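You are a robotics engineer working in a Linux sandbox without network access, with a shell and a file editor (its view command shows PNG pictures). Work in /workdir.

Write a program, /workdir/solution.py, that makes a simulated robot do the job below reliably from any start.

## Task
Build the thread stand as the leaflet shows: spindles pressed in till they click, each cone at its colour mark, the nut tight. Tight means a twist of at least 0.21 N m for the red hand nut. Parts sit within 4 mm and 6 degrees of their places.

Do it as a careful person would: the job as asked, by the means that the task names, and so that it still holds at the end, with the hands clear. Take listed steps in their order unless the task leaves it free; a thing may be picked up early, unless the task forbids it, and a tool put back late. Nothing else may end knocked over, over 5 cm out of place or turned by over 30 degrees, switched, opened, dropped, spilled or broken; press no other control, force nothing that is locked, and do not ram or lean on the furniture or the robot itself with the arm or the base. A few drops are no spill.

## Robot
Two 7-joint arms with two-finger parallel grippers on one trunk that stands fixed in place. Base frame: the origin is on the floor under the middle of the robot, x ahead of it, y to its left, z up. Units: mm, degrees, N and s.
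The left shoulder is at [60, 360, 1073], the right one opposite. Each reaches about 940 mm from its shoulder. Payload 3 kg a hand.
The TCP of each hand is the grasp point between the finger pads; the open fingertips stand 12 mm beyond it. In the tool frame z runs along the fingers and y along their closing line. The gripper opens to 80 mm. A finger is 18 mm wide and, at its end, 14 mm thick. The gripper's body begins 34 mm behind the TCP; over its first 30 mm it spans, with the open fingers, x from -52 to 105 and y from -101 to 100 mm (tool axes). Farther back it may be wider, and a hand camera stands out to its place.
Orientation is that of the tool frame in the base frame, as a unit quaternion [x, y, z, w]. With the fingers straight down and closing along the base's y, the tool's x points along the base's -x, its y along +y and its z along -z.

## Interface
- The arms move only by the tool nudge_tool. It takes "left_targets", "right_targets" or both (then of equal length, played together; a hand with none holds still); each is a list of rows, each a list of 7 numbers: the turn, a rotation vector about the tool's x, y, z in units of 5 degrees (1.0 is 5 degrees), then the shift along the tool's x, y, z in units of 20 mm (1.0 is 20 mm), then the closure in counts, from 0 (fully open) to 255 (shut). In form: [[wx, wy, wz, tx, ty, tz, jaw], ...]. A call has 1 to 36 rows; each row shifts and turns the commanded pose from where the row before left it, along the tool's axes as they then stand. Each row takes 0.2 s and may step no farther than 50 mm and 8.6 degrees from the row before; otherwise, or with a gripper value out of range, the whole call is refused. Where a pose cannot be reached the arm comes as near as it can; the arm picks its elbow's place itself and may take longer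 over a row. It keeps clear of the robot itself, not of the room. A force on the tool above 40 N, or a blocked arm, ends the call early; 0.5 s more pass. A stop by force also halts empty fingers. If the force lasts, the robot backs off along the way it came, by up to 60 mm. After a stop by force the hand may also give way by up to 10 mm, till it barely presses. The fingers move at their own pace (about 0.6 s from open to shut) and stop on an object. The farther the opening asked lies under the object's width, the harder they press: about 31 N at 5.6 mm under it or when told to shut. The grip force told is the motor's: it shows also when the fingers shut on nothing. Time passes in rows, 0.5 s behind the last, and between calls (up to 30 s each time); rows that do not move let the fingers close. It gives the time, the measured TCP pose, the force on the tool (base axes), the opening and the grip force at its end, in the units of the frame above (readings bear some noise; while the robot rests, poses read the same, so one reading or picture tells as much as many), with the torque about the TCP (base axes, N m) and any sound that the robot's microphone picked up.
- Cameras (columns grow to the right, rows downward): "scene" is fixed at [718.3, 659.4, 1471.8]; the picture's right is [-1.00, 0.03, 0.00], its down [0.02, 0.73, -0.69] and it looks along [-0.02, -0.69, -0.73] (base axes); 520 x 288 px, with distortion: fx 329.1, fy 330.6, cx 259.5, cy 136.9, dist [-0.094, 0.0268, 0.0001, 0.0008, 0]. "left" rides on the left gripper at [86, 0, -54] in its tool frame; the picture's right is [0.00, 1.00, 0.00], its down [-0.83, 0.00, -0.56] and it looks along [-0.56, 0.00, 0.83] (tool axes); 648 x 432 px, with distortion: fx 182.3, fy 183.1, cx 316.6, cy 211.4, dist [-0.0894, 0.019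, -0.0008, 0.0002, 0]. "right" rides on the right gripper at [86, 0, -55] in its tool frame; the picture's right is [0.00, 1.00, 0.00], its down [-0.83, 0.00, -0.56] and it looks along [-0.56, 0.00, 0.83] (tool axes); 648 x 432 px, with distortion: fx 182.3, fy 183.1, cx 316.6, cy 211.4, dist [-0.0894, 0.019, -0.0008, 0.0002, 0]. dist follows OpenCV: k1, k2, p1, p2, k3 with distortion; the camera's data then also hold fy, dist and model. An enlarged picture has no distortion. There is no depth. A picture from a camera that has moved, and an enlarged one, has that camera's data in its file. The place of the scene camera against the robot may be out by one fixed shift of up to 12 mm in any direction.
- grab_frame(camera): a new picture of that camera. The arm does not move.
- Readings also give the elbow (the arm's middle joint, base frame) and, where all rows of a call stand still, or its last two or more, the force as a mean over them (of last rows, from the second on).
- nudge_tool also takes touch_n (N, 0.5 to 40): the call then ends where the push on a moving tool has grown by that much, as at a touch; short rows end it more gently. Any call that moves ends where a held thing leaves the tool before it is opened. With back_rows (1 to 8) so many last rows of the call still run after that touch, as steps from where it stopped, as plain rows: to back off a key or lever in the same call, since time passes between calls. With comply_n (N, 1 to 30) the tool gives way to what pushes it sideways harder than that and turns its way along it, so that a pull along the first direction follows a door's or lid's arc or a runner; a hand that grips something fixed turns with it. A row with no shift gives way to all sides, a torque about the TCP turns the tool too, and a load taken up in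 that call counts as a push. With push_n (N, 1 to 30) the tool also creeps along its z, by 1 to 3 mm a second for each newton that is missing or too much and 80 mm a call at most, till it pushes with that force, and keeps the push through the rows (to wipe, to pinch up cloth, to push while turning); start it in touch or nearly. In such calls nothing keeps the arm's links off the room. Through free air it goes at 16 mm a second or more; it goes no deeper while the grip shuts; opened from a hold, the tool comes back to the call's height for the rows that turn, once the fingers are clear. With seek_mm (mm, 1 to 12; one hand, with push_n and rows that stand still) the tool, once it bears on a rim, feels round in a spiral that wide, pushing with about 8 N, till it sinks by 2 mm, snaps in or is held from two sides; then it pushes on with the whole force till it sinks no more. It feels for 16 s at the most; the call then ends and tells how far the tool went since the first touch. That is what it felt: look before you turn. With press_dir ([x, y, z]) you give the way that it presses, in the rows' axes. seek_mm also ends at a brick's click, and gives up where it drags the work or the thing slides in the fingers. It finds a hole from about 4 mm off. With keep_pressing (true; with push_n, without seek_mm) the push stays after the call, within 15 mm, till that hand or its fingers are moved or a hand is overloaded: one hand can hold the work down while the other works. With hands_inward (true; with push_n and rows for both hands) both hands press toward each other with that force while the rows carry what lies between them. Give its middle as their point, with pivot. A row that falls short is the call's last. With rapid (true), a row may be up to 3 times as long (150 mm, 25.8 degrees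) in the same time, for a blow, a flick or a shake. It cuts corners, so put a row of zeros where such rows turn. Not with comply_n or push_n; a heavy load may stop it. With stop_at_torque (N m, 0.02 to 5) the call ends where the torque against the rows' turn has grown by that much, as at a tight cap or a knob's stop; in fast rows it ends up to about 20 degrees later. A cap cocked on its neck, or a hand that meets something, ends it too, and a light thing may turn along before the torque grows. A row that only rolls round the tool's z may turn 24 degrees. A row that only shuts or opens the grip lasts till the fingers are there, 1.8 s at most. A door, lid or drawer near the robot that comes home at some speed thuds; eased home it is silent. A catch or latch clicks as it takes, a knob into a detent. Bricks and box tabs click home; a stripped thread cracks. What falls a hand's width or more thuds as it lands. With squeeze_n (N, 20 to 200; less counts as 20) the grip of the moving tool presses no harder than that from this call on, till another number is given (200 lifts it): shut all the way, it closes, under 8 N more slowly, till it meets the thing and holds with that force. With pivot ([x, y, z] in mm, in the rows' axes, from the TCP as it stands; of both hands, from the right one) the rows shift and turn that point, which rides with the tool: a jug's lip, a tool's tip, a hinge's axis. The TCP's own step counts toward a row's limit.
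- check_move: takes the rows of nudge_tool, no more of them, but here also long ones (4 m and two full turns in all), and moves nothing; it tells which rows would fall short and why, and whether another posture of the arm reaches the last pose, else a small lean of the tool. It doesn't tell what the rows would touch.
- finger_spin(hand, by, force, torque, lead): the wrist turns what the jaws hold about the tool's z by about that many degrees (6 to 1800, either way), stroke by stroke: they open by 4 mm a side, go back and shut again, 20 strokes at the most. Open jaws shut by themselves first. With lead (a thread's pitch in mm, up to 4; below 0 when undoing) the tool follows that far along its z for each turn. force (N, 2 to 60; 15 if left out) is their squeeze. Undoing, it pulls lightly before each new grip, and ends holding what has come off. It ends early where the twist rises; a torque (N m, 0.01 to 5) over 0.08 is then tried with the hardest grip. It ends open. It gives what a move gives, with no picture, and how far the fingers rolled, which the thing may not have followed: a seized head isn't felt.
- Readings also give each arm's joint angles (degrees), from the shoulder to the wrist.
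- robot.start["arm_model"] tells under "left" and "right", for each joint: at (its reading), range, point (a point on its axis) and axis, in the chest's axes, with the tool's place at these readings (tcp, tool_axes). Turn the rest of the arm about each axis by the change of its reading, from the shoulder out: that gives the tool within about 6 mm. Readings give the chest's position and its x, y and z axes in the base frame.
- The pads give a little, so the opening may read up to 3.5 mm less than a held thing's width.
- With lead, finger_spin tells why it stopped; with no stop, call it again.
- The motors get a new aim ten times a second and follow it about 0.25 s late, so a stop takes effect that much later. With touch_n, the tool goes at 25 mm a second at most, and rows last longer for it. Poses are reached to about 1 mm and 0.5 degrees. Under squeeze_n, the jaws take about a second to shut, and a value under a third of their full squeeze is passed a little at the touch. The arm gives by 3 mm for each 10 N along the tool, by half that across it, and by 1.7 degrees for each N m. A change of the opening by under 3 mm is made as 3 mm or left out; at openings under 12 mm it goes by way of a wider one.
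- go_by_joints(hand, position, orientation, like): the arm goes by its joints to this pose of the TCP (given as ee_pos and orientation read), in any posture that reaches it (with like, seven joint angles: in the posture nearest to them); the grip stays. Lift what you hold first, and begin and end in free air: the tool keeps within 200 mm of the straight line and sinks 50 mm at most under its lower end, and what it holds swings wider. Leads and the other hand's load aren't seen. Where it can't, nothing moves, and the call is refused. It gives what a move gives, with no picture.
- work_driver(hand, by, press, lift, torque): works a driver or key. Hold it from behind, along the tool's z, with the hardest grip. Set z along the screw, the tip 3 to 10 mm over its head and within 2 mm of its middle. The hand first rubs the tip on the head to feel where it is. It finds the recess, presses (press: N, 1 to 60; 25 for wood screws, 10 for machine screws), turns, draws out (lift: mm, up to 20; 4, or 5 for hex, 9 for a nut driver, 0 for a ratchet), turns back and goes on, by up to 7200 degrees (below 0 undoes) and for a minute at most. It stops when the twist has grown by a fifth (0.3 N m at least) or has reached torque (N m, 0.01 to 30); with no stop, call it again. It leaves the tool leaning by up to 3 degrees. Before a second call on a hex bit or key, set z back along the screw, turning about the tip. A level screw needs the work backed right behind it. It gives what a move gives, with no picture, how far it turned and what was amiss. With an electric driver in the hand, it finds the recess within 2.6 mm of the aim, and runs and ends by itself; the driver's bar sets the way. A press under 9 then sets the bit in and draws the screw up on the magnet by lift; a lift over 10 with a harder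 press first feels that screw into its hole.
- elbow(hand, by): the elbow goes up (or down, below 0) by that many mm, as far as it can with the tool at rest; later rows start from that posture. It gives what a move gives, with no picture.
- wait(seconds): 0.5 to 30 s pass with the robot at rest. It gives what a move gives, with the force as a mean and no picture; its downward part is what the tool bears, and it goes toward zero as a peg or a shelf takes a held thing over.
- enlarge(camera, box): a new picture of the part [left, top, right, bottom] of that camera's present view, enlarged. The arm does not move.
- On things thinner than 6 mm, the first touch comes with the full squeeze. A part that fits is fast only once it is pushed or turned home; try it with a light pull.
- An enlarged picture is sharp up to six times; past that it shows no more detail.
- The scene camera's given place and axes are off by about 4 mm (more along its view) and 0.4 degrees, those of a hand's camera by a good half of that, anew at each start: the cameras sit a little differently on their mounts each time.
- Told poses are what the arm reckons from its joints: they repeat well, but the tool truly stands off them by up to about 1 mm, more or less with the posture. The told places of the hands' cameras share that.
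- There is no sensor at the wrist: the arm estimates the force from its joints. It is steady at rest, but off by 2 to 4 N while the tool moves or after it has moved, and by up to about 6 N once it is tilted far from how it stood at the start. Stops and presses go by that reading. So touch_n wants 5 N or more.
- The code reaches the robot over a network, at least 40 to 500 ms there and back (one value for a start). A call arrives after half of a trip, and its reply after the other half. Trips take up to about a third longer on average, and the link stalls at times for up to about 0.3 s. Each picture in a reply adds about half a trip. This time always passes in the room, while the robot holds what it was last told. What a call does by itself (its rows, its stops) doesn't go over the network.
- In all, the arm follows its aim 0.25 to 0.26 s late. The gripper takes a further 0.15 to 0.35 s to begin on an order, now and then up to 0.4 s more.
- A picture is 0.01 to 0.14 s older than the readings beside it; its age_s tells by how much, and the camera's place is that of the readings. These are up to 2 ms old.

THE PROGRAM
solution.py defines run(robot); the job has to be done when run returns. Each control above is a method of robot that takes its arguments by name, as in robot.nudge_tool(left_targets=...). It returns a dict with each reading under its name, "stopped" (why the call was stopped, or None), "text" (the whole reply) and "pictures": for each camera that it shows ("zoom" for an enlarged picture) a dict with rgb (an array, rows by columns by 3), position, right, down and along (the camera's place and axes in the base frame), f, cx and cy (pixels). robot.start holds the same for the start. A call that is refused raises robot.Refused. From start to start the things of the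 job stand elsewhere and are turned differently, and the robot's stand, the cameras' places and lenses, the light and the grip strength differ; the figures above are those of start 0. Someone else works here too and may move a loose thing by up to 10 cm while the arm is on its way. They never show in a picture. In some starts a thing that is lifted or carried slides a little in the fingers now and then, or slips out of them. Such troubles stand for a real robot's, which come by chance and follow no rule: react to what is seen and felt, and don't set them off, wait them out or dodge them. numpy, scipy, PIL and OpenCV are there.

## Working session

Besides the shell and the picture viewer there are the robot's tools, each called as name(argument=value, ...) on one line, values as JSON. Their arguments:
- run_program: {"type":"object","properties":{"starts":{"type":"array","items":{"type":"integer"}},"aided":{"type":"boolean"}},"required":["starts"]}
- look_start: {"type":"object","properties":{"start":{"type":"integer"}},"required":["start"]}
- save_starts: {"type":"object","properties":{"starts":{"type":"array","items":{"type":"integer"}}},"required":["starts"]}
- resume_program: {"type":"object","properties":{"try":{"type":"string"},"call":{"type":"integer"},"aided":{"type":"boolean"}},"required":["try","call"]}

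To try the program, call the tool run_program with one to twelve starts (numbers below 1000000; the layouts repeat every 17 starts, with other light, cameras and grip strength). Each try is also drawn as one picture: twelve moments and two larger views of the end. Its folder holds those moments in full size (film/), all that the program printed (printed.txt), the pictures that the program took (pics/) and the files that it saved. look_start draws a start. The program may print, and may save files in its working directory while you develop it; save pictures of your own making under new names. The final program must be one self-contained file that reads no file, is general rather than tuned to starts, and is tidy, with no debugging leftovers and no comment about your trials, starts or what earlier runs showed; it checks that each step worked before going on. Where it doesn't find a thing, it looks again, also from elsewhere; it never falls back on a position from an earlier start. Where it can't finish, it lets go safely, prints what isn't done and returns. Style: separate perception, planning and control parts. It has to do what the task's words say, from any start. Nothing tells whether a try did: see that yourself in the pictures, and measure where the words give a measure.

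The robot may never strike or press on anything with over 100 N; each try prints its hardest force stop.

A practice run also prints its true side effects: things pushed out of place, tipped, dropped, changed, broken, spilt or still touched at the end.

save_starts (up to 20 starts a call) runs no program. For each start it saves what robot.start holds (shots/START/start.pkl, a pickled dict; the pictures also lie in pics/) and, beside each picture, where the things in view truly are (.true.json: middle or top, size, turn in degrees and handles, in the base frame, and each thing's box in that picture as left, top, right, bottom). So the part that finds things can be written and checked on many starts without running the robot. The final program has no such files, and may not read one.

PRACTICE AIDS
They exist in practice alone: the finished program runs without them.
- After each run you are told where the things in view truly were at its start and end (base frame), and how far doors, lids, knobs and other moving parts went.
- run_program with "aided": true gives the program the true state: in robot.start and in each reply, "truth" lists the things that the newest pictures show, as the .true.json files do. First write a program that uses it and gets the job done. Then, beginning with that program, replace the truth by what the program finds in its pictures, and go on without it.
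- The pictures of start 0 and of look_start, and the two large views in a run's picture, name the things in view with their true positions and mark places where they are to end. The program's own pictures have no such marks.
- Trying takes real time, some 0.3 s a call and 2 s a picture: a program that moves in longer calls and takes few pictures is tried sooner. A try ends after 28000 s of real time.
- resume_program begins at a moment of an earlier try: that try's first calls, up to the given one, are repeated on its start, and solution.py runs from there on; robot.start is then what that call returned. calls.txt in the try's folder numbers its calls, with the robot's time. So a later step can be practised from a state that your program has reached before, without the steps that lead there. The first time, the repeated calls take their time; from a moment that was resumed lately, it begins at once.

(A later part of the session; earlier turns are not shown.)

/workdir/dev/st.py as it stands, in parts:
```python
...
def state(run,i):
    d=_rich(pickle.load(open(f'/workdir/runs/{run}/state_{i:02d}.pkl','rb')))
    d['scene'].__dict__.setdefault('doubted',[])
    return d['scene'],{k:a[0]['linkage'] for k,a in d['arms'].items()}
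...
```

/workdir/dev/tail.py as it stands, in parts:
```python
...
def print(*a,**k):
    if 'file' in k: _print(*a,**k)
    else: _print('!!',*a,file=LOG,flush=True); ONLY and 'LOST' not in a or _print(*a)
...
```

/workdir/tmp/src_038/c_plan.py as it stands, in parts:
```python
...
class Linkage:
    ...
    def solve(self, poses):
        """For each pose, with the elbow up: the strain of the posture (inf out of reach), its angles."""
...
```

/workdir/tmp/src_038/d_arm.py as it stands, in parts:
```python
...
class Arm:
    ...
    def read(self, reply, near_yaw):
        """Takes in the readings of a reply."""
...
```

```bash
cd /workdir && sed -n 330,640p src/c_plan.py
```

```text
                    on_base("spindle", SPINDLE_HOME), 20.0 if kind == "cone" else 55.0)

    def resting_places(self, kind, area=(570, 750, -200, 201)):
        """Goals where a part can be left for a new grip, roomiest first."""
        if kind == "spindle":
            goals = [self.goal(kind, station) for station in sorted(STATIONS, key=abs)]
            return [goal for goal in goals if all(apart(goal.thing.place, thing.place) > 10
                                                  for thing in self.fitted + self.loose)]
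        spots = self.free_spots(area, HANDLING[kind].width / 2 + 6)
        return [Goal(Thing(kind, spot), TABLE) for spot in spots]

    def free_spots(self, area, least_room):
        """Places on the bare table, roomiest first."""
        spots = level_grid(area, TABLE, 10.0).reshape(-1, 3)
        room = np.min([side_distance(spots, prism) for prism in self.obstacles()], 0)
        merit, found = np.minimum(room, 65 + least_room) - 0.04 * np.abs(spots[:, 1]), []
        merit[room < least_room] = -np.inf
        while len(found) < 12 and np.isfinite(merit.max()):
            found.append(spots[merit.argmax()])
            merit[np.linalg.norm(spots - found[-1], axis=1) < 40] = -np.inf
        return found


def plan_transfer(scene, linkages, things, goal):
    """The easiest way to take one of the things to the goal with one hand, or None."""
    best, least = None, np.inf
    for side, linkage in linkages.items():
        releases = rate_grips(linkage, side, goal.thing, scene.obstacles(),
                              goal.mouth - goal.thing.place[2] + 15 + sag(goal.thing.kind), goal.drop)
        for thing in things if releases else ():
            _, easiest = min(releases.values(), key=lambda way: way[0])
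            picks = rate_grips(linkage, side, thing, scene.obstacles(thing), 70, next_yaw=easiest[3])
            for grip in [grip for grip in picks if grip in releases]:
                if picks[grip][0] + releases[grip][0] < least:
                    least = picks[grip][0] + releases[grip][0]
                    best = Transfer(thing, goal, grip, picks[grip][1], releases[grip][1])
    return best


def plan_next(scene, linkages, things, goal):
    """A transfer to the goal, or else to a place from which a second one gets there."""
    transfer = things and plan_transfer(scene, linkages, things, goal)
    for rest in () if transfer or not things else scene.resting_places(goal.thing.kind):
        if plan_transfer(scene, linkages, [rest.thing], goal):
            transfer = plan_transfer(scene, linkages, things, rest)
            if transfer:
                break
    return transfer


def righting_pick(scene, linkage, thing):
    """The cost and pose for taking a fallen part so that the hand can tip it upright."""
    s = RIGHTING_HOLDS[thing.part]
    place = thing.point(s - HEIGHT[thing.part] / 2, 0.0, max(radius_at(thing.part, s), LOWEST_TCP))
    poses = np.array([(*place, yaw, RIGHTING_LEAN) for yaw in hand_yaws(linkage, thing, (0,))])
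    costs, lifts = rate_poses(linkage, poses, HANDLING[thing.part].opening, scene.ground(thing), 100)
    costs[(lifts > 2) | (abs(thing.slope) > 0.01)] = np.inf
    return costs.min(), poses[costs.argmin()]


def plan_righting(scene, linkages, thing):
    """A transfer that stands a fallen part up at a resting place, or None."""
    kind, best, least = thing.part, None, 14.0
    usual, obstacles = HANDLING[kind], scene.ground(thing)
    steep = Handling(usual.width, usual.opening, ((0, RIGHTING_HOLDS[kind]),),
                     (RIGHTING_LEAN + 90 + TAPERS[kind][1],), usual.faces)
    goals = scene.resting_places(kind, SPARE_AREA)
    for side, linkage in linkages.items():
        pick_cost, pick = righting_pick(scene, linkage, thing)
        for goal in goals if pick_cost < least else ():
            releases = rate_grips(linkage, side, goal.thing, obstacles, 60, 22 * (kind == "holder"), steep)
            for grip, (cost, release) in releases.items():
                cost += pick_cost + 0.01 * abs(release[3] - pick[3])
                if cost < least:
                    best, least = Transfer(thing, goal, grip, pick, release, usual.opening), cost
    return best


def can_swing(scene, thing, pivot, angle):
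    """Whether a fallen part has room to turn about a point."""
    outline = thing.place + turned(underside(thing.kind), thing.yaw) - pivot
    points = np.vstack([pivot + turned(outline, angle * part) for part in (0.35, 0.7, 1.0)])
    upper_end = thing.point(HEIGHT[thing.part] / 2 * np.sign(thing.slope))
    return floor(points, scene.obstacles(thing)).max() < upper_end[2] + 4


def fetching_picks(scene, linkage, side, thing):
    """Ways to take a fallen part as it lies, easiest first: (cost, grip, pose, opening, face).

    The hand may stand askew, as the part turns into line when the fingers close.
    A holder is short enough to be taken by its ends, too.
    """
    kind, obstacles, found = thing.part, scene.ground(), []
    skews = (0, 20, -20, 38, -38, 52, -52) + (90,) * (kind == "holder")
    alongs = (0,) if kind == "holder" else (0, 0.22, -0.22, 0.4, -0.4)
    for skew, along, spare in itertools.product(skews, alongs, (32, 18, 10)):
        slant, radius = np.radians(abs(skew)), radius_at(kind, HEIGHT[kind] * (0.5 + along))
        opening = spare + (HEIGHT[kind] if skew == 90 else 2 * radius / np.cos(slant) + 18 * np.tan(slant))
        height = max(radius + 5, LOWEST_TCP)
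        place = thing.point(along * HEIGHT[kind], 0.0, height)
        if opening > 80 or (skew % 90 and not can_swing(scene, thing, place, skew)):
            continue
        poses = np.array([(*place, yaw, lean) for lean in (0, 15, 30, 45)
                          for yaw in hand_yaws(linkage, thing, (skew, 180 + skew))])
        for pose, cost, lift in zip(poses, *rate_poses(linkage, poses, opening, obstacles, 100)):
            face = 180 * (abs(wrap(pose[3] - thing.yaw - skew)) > 90) + 90 * (skew == 90)
            grip = Grip(side, pose[4], along * HEIGHT[kind] * (1 if face else -1), height)
            if lift <= 2 and cost < 14:
                cost += 0.07 * abs(skew) + 4 * abs(along) - 0.1 * spare
                found.append((cost, grip, pose, opening, face))
    return sorted(found, key=lambda way: way[0])


def plan_fetch(scene, linkages, thing):
    """A transfer that lays a fallen part down where it can be stood up, or None."""
    ways = sorted((way for side, linkage in linkages.items()
                   for way in fetching_picks(scene, linkage, side, thing)[:6]), key=lambda way: way[0])
    others = scene.without([thing])
    spots = others.free_spots((560, 760, -400, 401), TAPERS[thing.part][0] + 12) if ways else ()
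    yaws = sorted(range(-135, 181, 45), key=lambda yaw: abs(wrap(yaw - thing.yaw)))
    for yaw, spot in itertools.product(yaws, spots):
        laid = Thing(thing.kind, spot, yaw, thing.colour)
        outline = spot + turned(underside(thing.kind), yaw)
        if (min(side_distance(outline, prism).min() for prism in others.obstacles()) < 12
                or outline[:, 0].min() < WORK_AREA[0] + 15
                or min(righting_pick(others, linkage, laid)[0] for linkage in linkages.values()) > 6
                or not plan_righting(others, linkages, laid)):
            continue
        for _, grip, pick, opening, face in ways:
            same = Handling(0, HANDLING[thing.part].opening + 10, ((grip.behind, grip.above),),
                            (grip.lean,), (face,))
            releases = rate_grips(linkages[grip.side], grip.side, laid, others.obstacles(), 100, 0, same)
            release = releases.get(grip)
            if release and release[0] < 8 and abs(release[1][3] - pick[3]) < 200:
                return Transfer(thing, Goal(laid, TABLE), grip, pick, release[1], opening)
    return None


def plan_tipping(scene, linkages, thing):
    """A transfer that lets a tumbled part come to rest on the free table, or None.

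    One that stands on its rim or on its head is tipped over on the way.
    """
    usual, half, tip = HANDLING[thing.part], HEIGHT[thing.kind] / 2, 50 * (thing.tilt > 70)
    faces = (0, 180, 15, 165, 195, 345) if 40 < thing.tilt < 140 else ()
    leans, ground = (-20, 0, 15) if tip else (0, 15, 30, 45), scene.ground(thing)
    taking = Handling(usual.width, usual.opening, ((0, half + 3),), leans, faces)
    picks = [way for side, linkage in linkages.items()
             for way in rate_grips(linkage, side, thing, ground, 100, 11.0, taking).items()]
    for grip, (cost, pick) in sorted(picks, key=lambda way: way[1][0]):
        putting = Handling(usual.width, usual.opening + 10, ((0, half + 3),), (grip.lean + tip,))
        for spot in scene.without([thing]).free_spots(SPARE_AREA, half + 15) if cost < 14 else ():
            laid = Thing(thing.kind, spot + (HEIGHT[thing.part] / 2 - half) * UP)
            releases = rate_grips(linkages[grip.side], grip.side, laid, ground, 100, 22.0, putting)
            for cost, release in releases.values():
                if cost < 9 and abs(release[3] - pick[3]) < 200:
                    return Transfer(thing, Goal(laid, TABLE), grip, pick, release, usual.opening)
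    return None


def plan_set_down(scene, linkage, hold):
    """A place on the free table for a held part, and the pose for leaving it there; or None."""
    for spot in scene.free_spots(SPARE_AREA, 40.0):
        poses = np.array([hold.pose(spot, linkage.azimuth(spot) + turn) for turn in (0, -30, 30)])
        costs, lifts = rate_poses(linkage, poses, 80.0, scene.ground(), 100)
        if costs.min() < 6 and lifts[costs.argmin()] < 3:
            return spot, poses[costs.argmin()]
    return None


def plan_rescue(scene, linkages, thing):
    if thing.kind.startswith("tumbled"):
        return plan_tipping(scene, linkages, thing)
    return plan_righting(scene, linkages, thing) or plan_fetch(scene, linkages, thing)


def plan_clearing(scene, linkages, thing, goal):
    """A transfer that takes away one of the neighbours which leave the hand no room at a thing, or None."""
    def gap(other):
        return side_distance(other.place, prisms([thing])[0]) - 0.5 * HEIGHT[other.kind]

    def is_free(scene):
        if thing in scene.fallen:
            return plan_rescue(scene, linkages, thing)
        return plan_next(scene, linkages, [thing], goal)

    near = [other for other in scene.loose if other is not thing and gap(other) < 80]
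    near = (sorted((other for other in near if other.kind in ("plate", "holder", "cone", "nut")), key=gap)[:4]
            + [other for other in near if other.kind == "mast"])
    if not near or not is_free(scene.without(near)):
        return None
    groups = (group for count in range(1, len(near)) for group in itertools.combinations(near, count))
    group = next((group for group in groups if is_free(scene.without(group))), near)
    for other in group:
        for rest in scene.resting_places(other.kind, SPARE_AREA):
            far_enough = apart(rest.thing.place, thing.place) > 150
            transfer = far_enough and plan_transfer(scene, linkages, [other], rest)
            cleared = scene.without(group)
            cleared.loose.append(rest.thing)
            if transfer and is_free(cleared):
                return transfer
    return None


def has_room(scene, linkage, pose, thing):
    """Whether the open hand at a pose is clear of all but the thing that it is to take."""
    body = linkage.body(pose[None], linkage.solve(pose[None])[1], HANDLING[thing.kind].opening)
    return not headroom(body, scene.obstacles(thing), (0.5,)).any()


def overhead(place, height, yaw, lean):
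    """The pose with the TCP at a height and the camera straight over a place."""
    pose = np.r_[place[:2], height, yaw, lean]
    return shifted(pose, -attitude(pose).apply(CAMERA_PLACE) * (1, 1, 0))


def plan_look(linkage, place, height):
    """The easiest pose with the camera straight over a place, or as near to that as the arm gets."""
    azimuth = linkage.azimuth(place)
    poses = np.array([overhead(place - short * heading(azimuth), height, azimuth + turn, lean)
                      for short in range(0, 201, 40)
                      for lean in (35, 25, 45, 15, 5) for turn in (0, 25, -25)])
    strain = np.maximum(linkage.solve(poses)[0], linkage.solve(shifted(poses, (1060 - height) * UP))[0] - 3)
    return poses[np.argmin(strain + 0.1 * np.arange(len(poses)) + 5 * (np.arange(len(poses)) // 15))]


def waypoints(start, stops, pace, turn_pace):
    """Poses along straight lines through the stops, with a pause before each line."""
    path = []
    for a, b in zip([start, *stops], stops):
        count = int(max(np.linalg.norm(b[:3] - a[:3]) / pace, np.hypot(*(b - a)[3:]) / turn_pace)) + 1
        path += [a] + [a + (b - a) * (step + 1) / count for step in range(count)]


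def nearest(path, pose):
    """The pose on a path that is nearest to the given one."""
    steps = np.diff(path, axis=0)
    parts = np.clip(((pose - path[:-1]) * steps).sum(1) / ((steps ** 2).sum(1) + 1e-9), 0, 1)
    feet = path[:-1] + parts[:, None] * steps
    return feet[np.linalg.norm(feet - pose, axis=1).argmin()]


def stroke_range(linkage, poses):
    """The first and last index of the longest run of poses that the arm reaches with ease."""
    easy = np.r_[False, linkage.solve(poses)[0] < 6, False]
    starts, ends = np.flatnonzero(np.diff(easy)).reshape(-1, 2).T
    return max(zip(starts, ends - 1), key=lambda run: run[1] - run[0], default=(0, 0))


def safe_height(scene, linkage, poses, opening, cargo=None, doubt=100.0, without=None, extra=()):
    """How high the TCP must be for the hand and its cargo to be clear at all these poses.

    Things on the table count wider by the doubt, as they may have been moved since they were seen.
    """
    body = linkage.body(poses, linkage.solve(poses)[1], opening)
    if cargo is not None:
        places = cargo @ attitude(poses).as_matrix().swapaxes(1, 2) + poses[:, None, :3]
        body = np.concatenate([body, np.dstack([places, np.zeros(places.shape[:2])])], 1)
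    movable = [thing for thing in scene.loose + scene.fallen
               if thing.place[2] < TABLE + 1 and thing is not without]
    obstacles = np.vstack([scene.obstacles(), prisms(extra), prisms(movable, swell=doubt)])
    return float((poses[:, 2] + headroom(body, obstacles, (12.0,))[0]).max())


def crossings(linkage, start, end, laden):
    """Ways from over one pose to over another, with what each costs in mm of height.

    A wide turn is made about a wrist that has room for it. A part may go round what is tall.
    """
    if abs(end[3] - start[3]) > WIDE_TURN:
        wrist = np.array([630.0, 0.55 * linkage.joints[0, 1], 0.0])
        turns = np.linspace(start, end, int(abs(end[3] - start[3]) / 45) + 2)[:, 3:]
        return [(0.0, [start, *((*(wrist + WRIST_TO_TCP * np.sin(np.radians(lean)) * heading(yaw)), yaw, lean)
                                for yaw, lean in turns), end])]
    ways = [(0.0, [start, end])]
    for back in (40.0, 80.0, 120.0, 160.0) if laden else ():
        corners = [shifted(pose, -back * heading(pose[3])) for pose in (start, end)]
        ways += [(15 + 5 * len(via) + 0.1 * back, [start, *via, end])
                 for via in (corners[:1], corners[1:], corners)]
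    return ways


def plan_route(scene, linkage, start, end, opening, cargo, extra):
    """Stops on the lowest way up, across and down.

    A part is carried over the stand no more than need be.
    The hand sinks as it goes across only where it could not reach over the end at its present height.
    """
    reachable = np.isfinite(linkage.solve(np.r_[end[:2], start[2], end[3:]][None])[0][0])
    level, best, least = start[2] if reachable else min(start[2], end[2]), None, np.inf
    for cost, way in crossings(linkage, start, end, cargo is not None):
        stops = np.array(way)
        stops[:, 2] = level
        path = waypoints(stops[0], stops, 12.0, 5.0)
        if cargo is not None:
            over_stand = side_distance(path[1:], prisms([scene.base])[0]) < 30
            cost += 0.5 * np.linalg.norm(np.diff(path[:, :2], axis=0), axis=1) @ over_stand
        if cost + max(level, end[2]) > least:
            continue
        height = safe_height(scene, linkage, path, opening, cargo, extra=extra)
        stops[0, 2], stops[1:, 2] = max(height, start[2]), max(height, end[2])
        if cost + stops[-1, 2] < least and (
                best is None or linkage.solve(waypoints(stops[0], stops, 40.0, 10.0))[0].max() < 10):
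            best, least = stops, cost + stops[-1, 2]
    return [*best, end]
```

```bash
cd /workdir && ls runs | grep '^038' && cat dev/tail.py && cat tmp/x.py && cat dev/st.py
```

```text
038_start68
038_start69
038_start70
038_start71
038_start72
038_start73
038_start74
038_start75
038_start76
038_start77
038_start78
038_start79


# ======== DEV HARNESS
import pickle,time,traceback,os,sys
np.set_printoptions(precision=1,suppress=True,linewidth=200)
LOG=open('log.txt','w'); VIEWS=[]; STATE={'calls':0,'truth':None,'time':0}
def log(*a): print(*a,file=LOG,flush=True)
_print=print
def print(*a,**k):
    if 'file' in k: _print(*a,**k)
    else: _print('!!',*a,file=LOG,flush=True); ONLY and 'LOST' not in a or _print(*a)
class Spy:
    def __init__(s,r): s.r=r; s.start=r.start; s.Refused=r.Refused
    def __getattr__(s,n):
        f=getattr(s.r,n)
        def g(**k):
            o=f(**k); STATE['calls']+=1; STATE['time']=o.get('time',STATE['time'])
            if o.get('truth'): STATE['truth']=o['truth']
            return o
        return g
def _wrap(cls,name,after=None,before=None):
    f=getattr(cls,name)
    def g(s,*a,**k):
        if before: before(s,*a,**k)
        r=f(s,*a,**k)
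        if after: after(s,r,*a,**k)
        return r
    setattr(cls,name,g)
def _extra(t): return [l.replace('the force on the tool changed by as much as was asked','touch').replace('the commanded pose now','cmd')[:130] for l in t.split('\n') if not (l.startswith(('left','right','chest','time')) and ': ' in l and (l.split(': ')[1][:1] in '[-0123456789'))]
def _pl(f):
    def g(s,p,*a,**k):
        try: return f(s,p,*a,**k)
        finally: _plog(s,0,p,*a,**k)
    return g
Arm.play=_pl(Arm.play)
_plog=(lambda s,r,p,*a,**k: log('   ',STATE['calls'],s.side[0],p[-1],'e',s.pose-p[-1],'F',s.force,'T',s.twist,'g',s.gap,'q%d,%d'%tuple(s.joints[1:3]),'touch' if 'touch_n' in k else '',_extra(s.text) or ''))
_wrap(Arm,'grip',lambda s,r,o: log('   ',STATE['calls'],s.side[0],'grip',o,s.gap,s.pose,'F',s.force,'T',s.twist,_extra(s.text) or ''))
def _tr(th):
    T=[t for t in STATE['truth'] or [] if (th.colour or {'boss':'base','socket':'base','stud':'mast'}.get(th.kind,th.kind)) in t['name'] and apart(t['centre'],th.place)<(30 if th.kind not in('boss',) else 140)]
    return [(t['centre'][:2],t['foot_top_z'],t['yaw'],t['tilt']) for t in T]
_fo=fit_outline
def fit_outline(*a,**k):
    r=_fo(*a,**k); STATE['q']=r[2]; STATE.setdefault('qs',[]).append(r); return r
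_rec=recognise
def recognise(view,thing,reach,rise=(),**k):
    STATE['qs']=[]; r=_rec(view,thing,reach,rise,**k); VIEWS[-1]['thing']=dict(thing.__dict__); VIEWS[-1]['rise']=rise
    if r: STATE['q']=[x[2] for x in STATE['qs'] if x[0] is r.place][0]
    log('  see',len(VIEWS)-1,thing.name,thing.place,'d',r.place-thing.place if r else None,'yaw %.1f'%r.yaw if r else '','q %.2f'%STATE['q'],_tr(thing)); return r
VF=open('views.pkl','wb')
def _flush():
    if VIEWS and VIEWS[-1]: pickle.dump(VIEWS[-1],VF); VF.flush(); VIEWS[-1]=None
def _held(s,r,th,*a,**k):
    h=s.hold
    for t in STATE['truth'] or []:
        if h.thing.kind in t['name'] and np.linalg.norm(t['centre']-s.pose[:3])<(110 if h.thing.kind=='mast' else 60) and (h.thing.kind=='cone')==('thread cone' in t['name']):
            log('  held',t['name'],'true centre in hand frame',turned(t['centre']-s.pose[:3],-s.pose[3]),'model',attitude((0,0,0,0,s.pose[4])).apply(h.foot)+HEIGHT[h.thing.kind]/2*UP,'tilt',t['tilt'])
_wrap(Arm,'sight_held',_held)
def _lost(s):
    log('RECOVER',[(t['name'],t['centre'],t['yaw'],t['tilt']) for t in STATE['truth'] or [] if t['tilt']>3 and 'leaflet' not in t['name']])
_wrap(Builder,'recover',lambda s,r,a: _lost(s))
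_wrap(Builder,'take_dropped',before=lambda s,arm,t: log('NOTE take',t.thing.name,t.grip,t.pick,'->',t.goal.thing.kind,t.release,round(t.opening)))
_wrap(Builder,'put_back',before=lambda s,arm: log('NOTE put back'))
_rf=recognise_dropped
def recognise_dropped(view,g):
    STATE['qs']=[]; r=_rf(view,g); VIEWS[-1]['guess']=dict(g.__dict__)
    log('NOTE fallen' if r else ' note fallen',len(VIEWS)-1,(r or g).name,(r or g).place,round((r or g).yaw),(r or g).tilt,'q %.2f'%max(x[2] for x in STATE['qs']),bool(r),[(t['centre'],t['yaw'],t['tilt']) for t in STATE['truth'] or [] if g.part in t['name'] and apart(t['centre'],g.place)<40]); return r
_ss=spot_standing
def spot_standing(view,*a):
    STATE['qs']=[]; r=_ss(view,*a); r and log('NOTE standing',len(VIEWS)-1,r.name,r.place,round(r.yaw),'q %.2f'%max(x[2] for x in STATE['qs'])); return r
SAB={}
_play=Arm.play
def _sab(s,path,rest=1,**k):
    if s.hold and s.hold.in_sight and SAB.get(s.hold.thing.kind) and len(path)>9 and np.ptp(path[:,:2],axis=0).max()>60:
        rng=np.random.default_rng(int(s.pose[0]*100+s.pose[1]*10+STATE['calls']))
        if rng.random()<SAB.get('p',1):
            SAB[s.hold.thing.kind]-=1; n=rng.integers(1,len(path)-4); key=f'{s.side}_targets'; rows=s.rows(path)[key]
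            for r in rows[n:]: r[6]=255*(1-min(s.gap+12,80)/80)
            for i in range(0,len(rows),36): s.read(s.robot.nudge_tool(**{key:rows[i:i+36]}),path[min(i+18,len(path)-1),3])
            s.command(s.pose); s.grip(0.0); log('NOTE sabotage',path[min(n+2,len(path)-1)],s.gap); raise Trouble('dropped %d'%STATE['calls'])
    return _play(s,path,rest,**k)
Arm.play=_sab
_take=Builder.take
def _slide(s,arm,thing,pose):
    if SAB.get('slide '+thing.kind):
        d=SAB['slide '+thing.kind].pop(0); log('NOTE slide',d); thing=Thing(thing.kind,thing.place+d*UP,thing.yaw,thing.colour); pose=shifted(pose,d*UP)
    return _take(s,arm,thing,pose)
Builder.take=_slide
_wrap(Arm,'take_posture',lambda s,r,p: log('NOTE posture',s.side,s.joints,s.pose-p))
_read=Arm.read
def _rd(s,reply,y): s.text=reply['text']; _read(s,reply,y)
Arm.read=_rd
def _keep(s,v,picture,tcp,tool=None):
    _flush(); p=dict(picture); p['rgb']=cv2.imencode('.png',p['rgb'])[1]
    VIEWS.append(dict(pic=p,origin=v.origin,axes=v.axes,wood=s.wood,tcp=tcp,truth=STATE['truth'],side=s.side,call=STATE['calls']))
_wrap(Camera,'view',_keep)
_wrap(Camera,'calibrate_on_parallax',lambda s,r,t,c,d: log('  parallax',d,c,s.place))
_wrap(Builder,'pick',before=lambda s,arm,t: log('PICK',t.thing.name,t.thing.place,t.grip,t.pick,'->',t.release))
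_wrap(Builder,'survey',lambda s,r,*a,**k: log('  survey',len(VIEWS)-1,' '.join('%s%d'%(k[0],sum(t.kind==k for t in s.scene.loose)) for k in COUNT)))
def _save(b,i):
    d=dict(step=i,scene=b.scene,arms={k:({n:v for n,v in a.__dict__.items() if n not in('robot','camera')},{n:v for n,v in a.camera.__dict__.items() if n!='robot'}) for k,a in b.arms.items()})
    pickle.dump(_plain(d),open('state_%02d.pkl'%i,'wb')); log('STEP',i,'calls',STATE['calls'],'time',STATE['time'])
def _plain(o):
    if isinstance(o,(Thing,Scene,Linkage,View,Hold,Grip)): return ('@',type(o).__name__,_plain(o.__dict__))
    if isinstance(o,dict): return {k:_plain(v) for k,v in o.items()}
    if type(o) in(list,tuple): return type(o)(_plain(v) for v in o)
    return o
def _rich(o):
    if type(o) is tuple and len(o)==3 and isinstance(o[0],str) and o[0]=='@':
        r=object.__new__(globals()[o[1]]); r.__dict__.update(_rich(o[2])); return r
    if isinstance(o,dict): return {k:_rich(v) for k,v in o.items()}
    if type(o) in(list,tuple): return type(o)(_rich(v) for v in o)
    return o
def _load(robot,blob):
    d=_rich(pickle.loads(blob)); b=object.__new__(Builder); b.robot=robot; b.underway=False; b.scene=d['scene']; b.arms={}
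    for k,(a,c) in d['arms'].items():
        arm=object.__new__(Arm); arm.__dict__.update(a); arm.robot=robot; arm.camera=object.__new__(Camera); arm.camera.__dict__.update(c); arm.camera.robot=robot; b.arms[k]=arm
    b.linkages={k:a.linkage for k,a in b.arms.items()}
    for a in b.arms.values(): a.__dict__.setdefault('cramped',False)
    return b,d['step']
def run(robot):
    robot=Spy(robot); t0=time.time(); skip=None
    try:
        if RESUME: b,first=_load(robot,open(RESUME,'rb').read())
        else: b=Builder(robot); b.get_ready(); first=0
        for i,step in enumerate(b.steps()):
            if i<first or (ONLY and i not in ONLY) or step[0]==skip: continue
            _save(b,i); log('====',step)
            try: b.fit(*step)
            except Lost as e:
                print('LOST',e)
                if not ONLY: raise
                skip=step[0]
                b.withdraw(); b.underway=False
        _save(b,19)
        if 'extra' in globals(): extra(b)
        else: b.withdraw(); b.robot.grab_frame(camera='scene'); log('FINAL',[(t['name'],t['centre'],t['yaw'],t['tilt']) for t in STATE['truth'] or [] if re.search('bar|mast|nut|base',t['name'])])
    except Exception:
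        log(traceback.format_exc()); _print(traceback.format_exc().split('\n')[-2][-100:])
        try:
            for a in b.arms.values(): a.wide()
            robot.grab_frame(camera='scene'); log([(t['name'],t['centre'],t['tilt']) for t in STATE['truth'] if t['tilt']>3])
        except Exception: pass
    finally:
        _flush(); log('END',STATE['calls'],STATE['time'],'real',round(time.time()-t0),'cpu',round(time.process_time()))
SAB.update(plate=1,holder=1,cone=1,p=0.5)
import sys; _a=sys.argv; sys.argv=['x']
exec(open('/workdir/dev/vw.py').read()); sys.argv=_a
exec(''.join(open(f'/workdir/src/{n}.py').read() for n in ('c_plan','d_arm','e_job')))
def _rich(o):
    if type(o) is tuple and len(o)==3 and isinstance(o[0],str) and o[0]=='@':
        r=object.__new__(globals()[o[1]]); r.__dict__.update(_rich(o[2])); return r
    if isinstance(o,dict): return {k:_rich(v) for k,v in o.items()}
    if type(o) in(list,tuple): return type(o)(_rich(v) for v in o)
    return o
def state(run,i):
    d=_rich(pickle.load(open(f'/workdir/runs/{run}/state_{i:02d}.pkl','rb')))
    d['scene'].__dict__.setdefault('doubted',[])
    return d['scene'],{k:a[0]['linkage'] for k,a in d['arms'].items()}
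def step_of(run,call):
    s=None
    for l in open(f'/workdir/runs/{run}/log.txt'):
        if l.startswith('STEP') and int(l.split()[3])<=call: s=int(l.split()[1])
    return s
```

```bash
cd /workdir && cut -c1-260 runs/038_start73/log.txt | tail -120
```

```text
    278 l [654.8 -44.5 766.  -35.   25. ] e [-0.3  0.1  0.3 -0.1  0.1] F [ 1.  -0.2  1.3] T -0.1 g 44.2 q50,7 touch 
    279 l grip 0.0 28.9 [654.5 -44.3 766.3 -35.1  25.1] F [ 1.  -0.3  1.3] T -0.1 
    280 l [654.8 -44.5 776.3 -35.   25. ] e [-0.3  0.2  0.1 -0.1  0.1] F [ 1.7  0.4 -1.7] T -0.15 g 28.9 q49,7  
    281 l [754.9  -7.8 898.3 -28.8  25.1] e [ 0.6 -0.7  0.1 -0.2 -0. ] F [ 0.4 -0.2 -1.9] T -0.18 g 28.9 q45,14  
  see 73 holder [  0.3  -0.  -26.3] d [ 0.  -0.2  0. ] yaw 35.0 q 0.72 []
  held cone holder true centre in hand frame [-0.2 -0.7 -9.4] model [ 0.3 -0.  -9.3] tilt 0
  see 74 spindle [787.6 -25.8 756. ] d [0.5 0.9 0. ] yaw 1.2 q 0.76 []
    284 l [787.9 -24.4 898.4 -28.8  25.1] e [-0.3  0.1  0.1 -0.2 -0. ] F [ 0.8 -0.1 -1. ] T -0.11 g 28.9 q52,15  
    285 l [787.9 -24.4 887.3 -28.8  25.1] e [ 0.3  0.2  0.1  0.4 -0.2] F [1.4 1.4 0.5] T -0.04 g 28.9 q53,14  
    286 l [787.9 -24.4 822.5 -28.8  25.1] e [-0.   0.3 -1.6 -0.1  0. ] F [ 1.3 -0.2  1.1] T -0.05 g 28.9 q60,13 touch 
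    287 l grip 44 43.9 [787.9 -24.1 820.9 -28.8  25.1] F [1.4 0.1 1.3] T -0.05 
    288 l [740.5   1.3 884.7 -28.8  25.1] e [ 0.  -0.5 -1.4 -0.1  0. ] F [ 0.7 -0.3 -2.5] T 0.01 g 43.9 q43,13  
  see 75 seated holder [788.1 -24.8 782. ] d [ 0.3 -0.4  0. ] yaw 0.0 q 0.80 []
STEP 11 calls 289 time 663.3
==== ('holder', -124.0)
    290 l [ 700.  480. 1050.   20.   20.] e [ 0.  -0.1 -0.1 -0.  -0. ] F [ 0.2 -0.8 -2.4] T -0.14 g 43.9 q10,2  
PICK holder [670.7 176.5 740. ] Grip(side='right', lean=35, behind=0, above=26) [670.7 176.5 766.   40.   35. ] -> [789.2 -97.7 819.4  21.2  35. ]
    291 r grip 44 44.0 [ 700.1 -479.9 1048.9  -19.8   20.2] F [ 0.9 -1.5 -2.1] T -0.01 
    292 r [670.7 176.5 875.   40.   35. ] e [ 0.5 -0.1  0.3  0.3  0.1] F [ 1.8 -3.2 -1.5] T 0.01 g 44.0 q50,7  
  survey 76 s0 p0 h1 c4 m1 b1 n1
  see 77 holder [670.7 176.5 740. ] d [-0.9 -0.7  0. ] yaw 0.0 q 0.79 [([670.0, 176.0], [740.0, 774.0], -79.0, 0)]
    295 r [669.8 175.8 875.   40.   35. ] e [ 0.4  0.3  0.1  0.2 -0.1] F [ 0.8 -1.7 -1.2] T -0.09 g 44.0 q50,7  
    296 r [669.8 175.8 766.   40.   35. ] e [ 1.   0.8  0.4 -0.3  0. ] F [ 1.1 -1.2 -1.5] T -0.02 g 44.0 q64,4 touch 
    297 r grip 0.0 28.9 [670.9 176.5 766.5  39.7  35. ] F [ 0.9 -1.3 -1.6] T -0.01 
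    298 r [669.8 175.8 776.5  40.   35. ] e [ 1.3  1.   0.6 -0.3  0. ] F [-0.1 -1.9 -0.9] T -0.27 g 28.9 q63,4  
    299 r [ 755.8 -110.7  898.4   21.2   35. ] e [-0.   0.5 -0.7 -0.1  0.1] F [ 0.  -0.8 -2.4] T -0.13 g 28.8 q37,7  
  see 78 holder [ -1.3  -0.  -26.4] d [0.  0.1 0. ] yaw -40.0 q 0.72 []
  held cone holder true centre in hand frame [-1.  -0.5 -8.7] model [-1.2 -0.  -9.4] tilt 0
  see 79 spindle [789.2 -97.7 756. ] d [0.3 0.4 0. ] yaw 1.2 q 0.79 [([789.0, -98.0], [756.0, 856.0], -97.0, 0)]
    302 r [790.7 -97.  897.7  21.2  35. ] e [-0.6 -0.3 -0.5 -0.1  0.1] F [ 0.9 -1.9 -1.3] T -0.12 g 28.8 q42,9  
    303 r [790.7 -97.  887.4  21.2  35. ] e [-0.5  0.6 -0.7 -0.1  0.1] F [ 1.3 -2.  -1.2] T 0.0 g 28.8 q43,9  
    304 r [790.7 -97.  887.4  21.2  35. ] e [-0.5  0.4  0.1 -0.1 -0.3] F [ 1.2 -1.  -2.2] T -0.19 g 28.8 q43,8  
    305 r [790.7 -97.  819.8  21.2  35. ] e [ 0.6  0.8 -0.9 -0.1 -0.3] F [ 0.1 -2.5 -2.1] T 0.04 g 28.8 q52,5 touch 
    306 r grip 44 43.8 [791.1 -97.1 819.1  21.5  35.1] F [ 1.2 -0.8 -2.1] T -0.13 
    307 r [ 753.3 -111.5  884.7   21.2   35. ] e [-0.1  0.1 -0.6  0.3  0. ] F [ 0.8 -1.3 -2. ] T -0.16 g 43.8 q38,6  
  see 80 seated holder [789.5 -97.4 782. ] d [-0.5  0.1  0. ] yaw 0.0 q 0.76 []
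STEP 12 calls 308 time 713.2
==== ('cone', -124.0, 'yellow')
    309 r [ 700. -480. 1050.  -20.   20.] e [ 0.7  0.1 -0.9  0.1 -0.2] F [ 1.1 -1.7 -2.5] T -0.06 g 43.8 q10,4  
PICK yellow cone [697.1 235.9 740. ] Grip(side='left', lean=30, behind=0, above=88) [697.1 235.9 828.  -10.   30. ] -> [789.2 -97.7 870.  -33.8  30. ]
    310 l grip 56 55.9 [ 699.7  480.  1050.1   20.    20. ] F [ 0.2 -0.4 -1.4] T -0.15 
    311 l [697.1 235.9 876.7 -10.   30. ] e [-0.2  0.2  0.  -0.1 -0.2] F [ 1.9 -0.3 -2. ] T -0.12 g 55.9 q27,0  
  survey 81 s0 p0 h0 c4 m1 b1 n1
  see 82 yellow cone [697.1 235.8 740. ] d [-0.4 -0.3  0. ] yaw 0.0 q 0.78 [([697.0, 235.0], [740.0, 848.0], -94.0, 0)]
    314 l [696.7 235.5 876.7 -10.   30. ] e [ 0.2  0.7  0.3 -0.1 -0.2] F [ 1.5 -0.5 -1.9] T -0.11 g 55.9 q27,0  
    315 l [696.7 235.5 876.7 -10.   30. ] e [ 0.2 -0.4  0.3 -0.1 -0.2] F [ 1.7  0.  -1.8] T -0.1 g 55.9 q27,0  
    316 l [696.7 235.5 828.  -10.   30. ] e [ 0.   0.4  0.6 -0.1 -0.2] F [ 1.   1.3 -1.1] T -0.19 g 55.9 q34,-2 touch 
    317 l grip 0.0 41.2 [696.3 235.5 828.3  -9.6  30.2] F [-0.4  2.  -1. ] T -0.21 
    318 l [696.7 235.5 838.3 -10.   30. ] e [0.  0.8 0.5 0.4 0.2] F [ 0.5  0.3 -3.4] T -0.08 g 41.2 q33,-3  
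    320 l grip 0.0 0.0 [747.9 -71.2 985.8 -33.9  29.5] F [ 1.2  1.3 -1.3] T -0.07 
NOTE sabotage [748.3 -70.5 986.6 -33.8  29.8] 0.0
!! Trying again: dropped 320.
    321 l grip 14.0 14.0 [747.9 -71.2 985.8 -33.9  29.5] F [ 1.2  1.2 -1.1] T -0.07 
    322 l [ 714.9  -50.5 1010.   -32.1   35. ] e [0.4 0.1 0.7 0.2 0.1] F [ 2.1  0.4 -1.7] T -0.03 g 14.0 q31,16  
    323 l grip 80.0 80.0 [ 715.3  -50.4 1010.6  -31.9   35.1] F [ 2.1  0.3 -1.5] T -0.02 
  survey 83 s0 p0 h0 c3 m1 b1 n1
    325 l [ 700.  480. 1050.   20.   20.] e [-0.6  0.   0.1 -0.2  0.1] F [ 1.  -1.4 -2.3] T -0.1 g 80.0 q10,1  
    326 r [ 744.2    7.6 1030.    28.2   35. ] e [-0.3  0.1 -0.2 -0.2  0. ] F [ 0.9 -1.8 -2.2] T -0.1 g 43.8 q30,17  
    327 r grip 80.0 79.8 [ 743.9    7.7 1030.3   28.3   35. ] F [-0.5 -1.7 -1.3] T -0.24 
  survey 84 s0 p0 h0 c3 m1 b1 n1
    329 r [ 752.6 -110.9  925.    19.8   35. ] e [ 0.2 -0.1 -0.3  0.3 -0.1] F [ 0.2 -1.8 -2.5] T -0.12 g 79.8 q33,8  
  see 85 yellow cone [789.2 -97.7 782. ] d None  q 0.22 []
    331 r [601.7 -71.2 907.4  28.1  35. ] e [ 0.9 -0.1 -0.6 -0.2  0.1] F [-0.2 -1.3 -2.1] T -0.17 g 79.8 q21,-7  
    332 r grip 80.0 79.8 [602.7 -71.3 907.   27.8  35.1] F [-0.2 -1.7 -2. ] T -0.16 
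  survey 86 s0 p0 h0 c3 m1 b1 n1
NOTE fallen 87 yellow fallen cone [639.  -53.3 740. ] -179 0.0 q 0.85 True [([639.0, -54.0, 763.0], -86.0, 95)]
RECOVER [('yellow thread cone', [639.0, -54.0, 763.0], -86.0, 95)]
    335 r [604.6 -71.5 907.4  27.9  35. ] e [ 0.1 -0.  -0.4 -0.1  0.1] F [ 0.3 -1.9 -1.6] T -0.16 g 79.8 q21,-6  
    336 r grip 80.0 79.8 [604.7 -71.6 907.   27.8  35.1] F [ 0.3 -1.9 -1.6] T -0.16 
  survey 88 s0 p0 h0 c3 m1 b1 n1
NOTE fallen 89 yellow fallen cone [639.  -53.2 740. ] -179 0.0 q 0.85 True [([639.0, -54.0, 763.0], -86.0, 95)]
NOTE take yellow fallen cone Grip(side='right', lean=71.1, behind=0, above=80.0) [ 613.   -53.6  760.7 -179.   -24. ] -> cone [ 570.  -280.   820.   -45.    71.1] 56
    339 r grip 56 55.8 [604.7 -71.5 907.   27.8  35.1] F [ 0.3 -1.8 -1.5] T -0.17 
    341 r [ 613.   -53.6  808.6 -179.   -24. ] e [0.6 0.3 0.2 0.1 0.1] F [ 0.3 -0.9 -2.4] T -0.16 g 55.8 q38,-26  
    342 r [ 613.   -53.6  808.6 -179.   -24. ] e [0.5 0.4 0.3 0.1 0.1] F [ 0.5 -1.  -2.6] T -0.16 g 55.8 q38,-26  
    343 r [ 613.   -53.6  760.7 -179.   -24. ] e [ 0.3 -0.1 -0.1  0.1  0.1] F [ 0.7 -0.6 -1.7] T 0.01 g 55.8 q45,-22 touch 
    344 r grip 0.0 42.1 [ 613.3  -53.6  760.5 -178.9  -23.9] F [ 0.9 -0.4 -2. ] T -0.01 
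    345 r [ 613.   -53.6  770.5 -179.   -24. ] e [ 0.1  0.1 -0.3  0.1  0.2] F [ 0.1 -1.5 -4.1] T -0.09 g 42.1 q43,-22  
    347 r [ 570.1 -280.1  862.   -45.    71.2] e [-1.3 -0.2 -0.4  0.1 -0.1] F [ 2.1 -3.2 -3.4] T 0.11 g 42.1 q32,-49  
    348 r [ 570.1 -280.1  861.6  -45.    71.2] e [-0.5 -0.5 -0.   0.1 -0.1] F [ 1.4 -3.1 -3.8] T 0.14 g 42.1 q33,-49  
    349 r [ 570.1 -280.1  840.   -45.    71.2] e [ 0.  -0.3 -0.7  0.1  0.1] F [ 1.9 -3.6 -3.6] T 0.1 g 42.1 q37,-48  
    350 r [ 570.1 -280.1  817.   -45.    71.2] e [0.4 0.8 2.8 0.  0.1] F [ 2.8 -3.  -2.7] T 0.19 g 42.1 q41,-46 touch ["stopped in row 12 (right hand): touch; cmd lies on the row's line, as far along as the tool got"]
    351 r [ 570.1 -280.1  817.   -45.    71.2] e [ 0.5  0.8  2.8 -0.   0. ] F [ 2.7 -2.6 -2. ] T 0.1 g 42.1 q40,-46 touch ["stopped in row 4 (right hand): touch; cmd lies on the row's line, as far along as the tool got"]
    352 r grip 56 56.1 [ 570.6 -279.3  819.8  -45.    71.2] F [ 3.  -2.4 -2.4] T 0.09 
    353 r [ 570.1 -280.1  876.7  -45.    71.2] e [ 0.7  0.7 -0.2 -0.   0. ] F [ 1.4 -2.5 -3.2] T -0.31 g 56.1 q30,-50  
    354 r [ 548.8 -273.9  896.7  -16.1   45. ] e [ 0.5  0.6 -0.4 -0.   0. ] F [ 1.3 -2.5 -2.5] T -0.05 g 56.1 q13,-58  
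  see 90 yellow cone [ 570. -280.  740.] d [0.6 1.2 0. ] yaw 0.0 q 0.88 [([571.0, -279.0], [740.0, 848.0], 15.0, 0)]
PICK yellow cone [ 570. -280.  740.] Grip(side='right', lean=20, behind=0, above=88) [ 570. -280.  828.   10.   20.] -> [789.2 -97.7 870.   21.2  20. ]
    356 r grip 56 56.1 [ 549.3 -273.2  896.3  -16.1   45. ] F [ 1.2 -2.6 -2.5] T -0.03 
    357 r [ 570.  -280.   876.7   10.    20. ] e [ 0.2  0.9 -0.2 -0.  -0. ] F [ 0.5 -1.2 -1.6] T -0.06 g 56.1 q27,-32  
  survey 91 s0 p0 h0 c4 m1 b1 n1
  see 92 yellow cone [ 571.3 -278.3  740. ] d [-0.5 -0.4  0. ] yaw 0.0 q 0.81 [([571.0, -279.0], [740.0, 848.0], 15.0, 0)]
    360 r [ 570.8 -278.7  876.7   10.    20. ] e [ 0.6  0.2 -0.1 -0.  -0. ] F [ 0.  -2.6 -1.1] T -0.01 g 56.1 q27,-32  
    361 r [ 570.8 -278.7  828.    10.    20. ] e [-0.4 -0.1 -0.3 -0.   0.3] F [ 0.  -2.3 -2. ] T 0.07 g 56.1 q30,-23 touch 
    362 r grip 0.0 41.2 [ 570.4 -278.8  827.8   10.1   20.2] F [-0.1 -2.1 -2.6] T 0.05 
    363 r [ 570.8 -278.7  837.8   10.    20. ] e [-0.2  0.3 -0.2  0.1  0.1] F [-0.6 -0.6 -3.4] T -0.25 g 41.2 q29,-25  
    364 r [ 743.1 -115.7  985.7   21.2   20.3] e [-156.4 -146.2  -39.6  -10.3    0.3] F [-0.1 -1.3 -2.9] T -0.08 g 41.2 q21,-20  ['right hand out of reach, approached as far as the arm can: row 9 (row 9: joint 5, 6 at its end (1 is at the shoulder); short by 2
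!! Trying again: the hand was stopped on its way.
NOTE put back
    365 r [ 586.7 -261.9 1170.    10.9   20.6] e [  -1.3   -0.2 -215.2    0.1    0.6] F [-0.3 -1.6 -4.4] T -0.03 g 41.2 q20,-20  ['right hand out of reach, approached as far as the arm can: row 2 (row 2: joint 5, 6 at its end (1 is at the shoulder); short by 2
!! Trying again: it found no way there; nothing moved.
NOTE put back
    366 r [ 585.4 -262.1 1170.    11.    21.2] e [  -1.1   -0.5 -206.8   -0.     0.4] F [ 1.2 -1.3 -2.8] T -0.04 g 41.2 q19,-21  ['right hand out of reach, approached as far as the arm can: row 2 (row 2: joint 5, 6 at its end (1 is at the shoulder); short by 2
!! Trying again: it found no way there; nothing moved.
NOTE put back
    367 r [ 584.3 -262.6 1170.    11.    21.6] e [  -0.3    0.  -201.7   -0.     0.6] F [ 0.3 -0.9 -3. ] T -0.11 g 41.2 q19,-22  ['right hand out of reach, approached as far as the arm can: row 2 (row 2: joint 5, 6 at its end (1 is at the shoulder); short by 3
!! Trying again: it found no way there; nothing moved.
NOTE put back
    368 r [ 584.  -262.6 1170.    11.    22.2] e [  -1.6   -0.4 -192.9    0.     1.1] F [ 0.6 -1.5 -2.5] T -0.12 g 41.2 q17,-23  ['right hand out of reach, approached as far as the arm can: row 2 (row 2: joint 5, 6 at its end (1 is at the shoulder); short by 2
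!! LOST it found no way there; nothing moved
Traceback (most recent call last):
  File "solution.py", line 2187, in run
    try: b.fit(*step)
         ~~~~~^^^^^^^
  File "solution.py", line 2023, in fit
    raise Lost(trouble) from None
<run_path>.Lost: it found no way there; nothing moved

[]
END 371 857.6 real 863 cpu 110
```

```bash
cd /workdir && grep -n "out of reach" runs/038_start73/log.txt | cut -c1-50,130-420; ls runs/038_start73; tail -12 runs/038_start73/calls.txt | cut -c1-300; cat > tmp/q1.py <<'E'
exec(open('/workdir/dev/st.py').read())
np.set_printoptions(precision=1,suppress=True,linewidth=200)
sc,L=state('038_start73',12)
l=L['right']; print(l.low,l.high)
for z in (828,880,930,985,1050,1100,1170):
    p=np.array([[570.8,-278.7,z,10,20.]])
    print(z,l.solve(p))
E
python3 tmp/q1.py
```

```text
149:    135 l [ 700.  480. 1050.   20.   20.] e [ 'left hand out of reach, approached as far as the arm can: row 8 (row 8: joint 5, 6 at its end (1 is at the shoulder); short by 25.']
151:    136 l [ 730.   298.1 1100.     0.6   31.9]21  ['left hand out of reach, approached as far as the arm can: row 2 (row 2: joint 5, 6 at its end (1 is at the shoulder); short by 20.']
416:    364 r [ 743.1 -115.7  985.7   21.2   20.3]20  ['right hand out of reach, approached as far as the arm can: row 9 (row 9: joint 5, 6 at its end (1 is at the shoulder); short by 25']
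419:    365 r [ 586.7 -261.9 1170.    10.9   20.6]20  ['right hand out of reach, approached as far as the arm can: row 2 (row 2: joint 5, 6 at its end (1 is at the shoulder); short by 23']
422:    366 r [ 585.4 -262.1 1170.    11.    21.2]21  ['right hand out of reach, approached as far as the arm can: row 2 (row 2: joint 5, 6 at its end (1 is at the shoulder); short by 22']
425:    367 r [ 584.3 -262.6 1170.    11.    21.6]22  ['right hand out of reach, approached as far as the arm can: row 2 (row 2: joint 5, 6 at its end (1 is at the shoulder); short by 30']
428:    368 r [ 584.  -262.6 1170.    11.    22.2]23  ['right hand out of reach, approached as far as the arm can: row 2 (row 2: joint 5, 6 at its end (1 is at the shoulder); short by 25']
calls.txt
film
film.png
log.txt
pics
printed.txt
solution.py
state_00.pkl
state_01.pkl
state_02.pkl
state_03.pkl
state_04.pkl
state_05.pkl
state_06.pkl
state_07.pkl
state_08.pkl
state_09.pkl
state_10.pkl
state_11.pkl
state_12.pkl
views.pkl
360 842.7 s nudge_tool
361 845.8 s nudge_tool
362 847.7 s nudge_tool
363 849.3 s nudge_tool
364 852.0 s nudge_tool
365 853.2 s nudge_tool
366 854.7 s nudge_tool
367 856.1 s nudge_tool
368 857.6 s nudge_tool
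369 858.2 s grab_frame
370 858.6 s grab_frame
371 859.3 s grab_frame
[-164.  -99. -164.    6. -164.  -33. -209.] [164.  99. 164. 174. 164. 179. 119.]
828 (array([0.1]), array([[   8.4,   19.9,    1.6,  145.1,    5.2,   -4.9, -185.5]]))
880 (array([0.]), array([[   9.5,   10.9,    0. ,  146.6,    3.4,    2.6, -183.8]]))
930 (array([0.3]), array([[   9.2,    3. ,    0. ,  146.7,    1.6,   10.4, -182.3]]))
985 (array([1.4]), array([[   9. ,   -4.6,    0. ,  145.3,    1. ,   19.3, -181.8]]))
1050 (array([2.5]), array([[   9. ,  -11.6,    0. ,  141.7,    0.7,   29.9, -181.6]]))
1100 (array([3.1]), array([[   9. ,  -15.5,    0. ,  137.7,    0.6,   37.8, -181.4]]))
1170 (array([3.6]), array([[   8.9,  -18.7,   -0. ,  130.3,    0.5,   48.5, -181.3]]))
```

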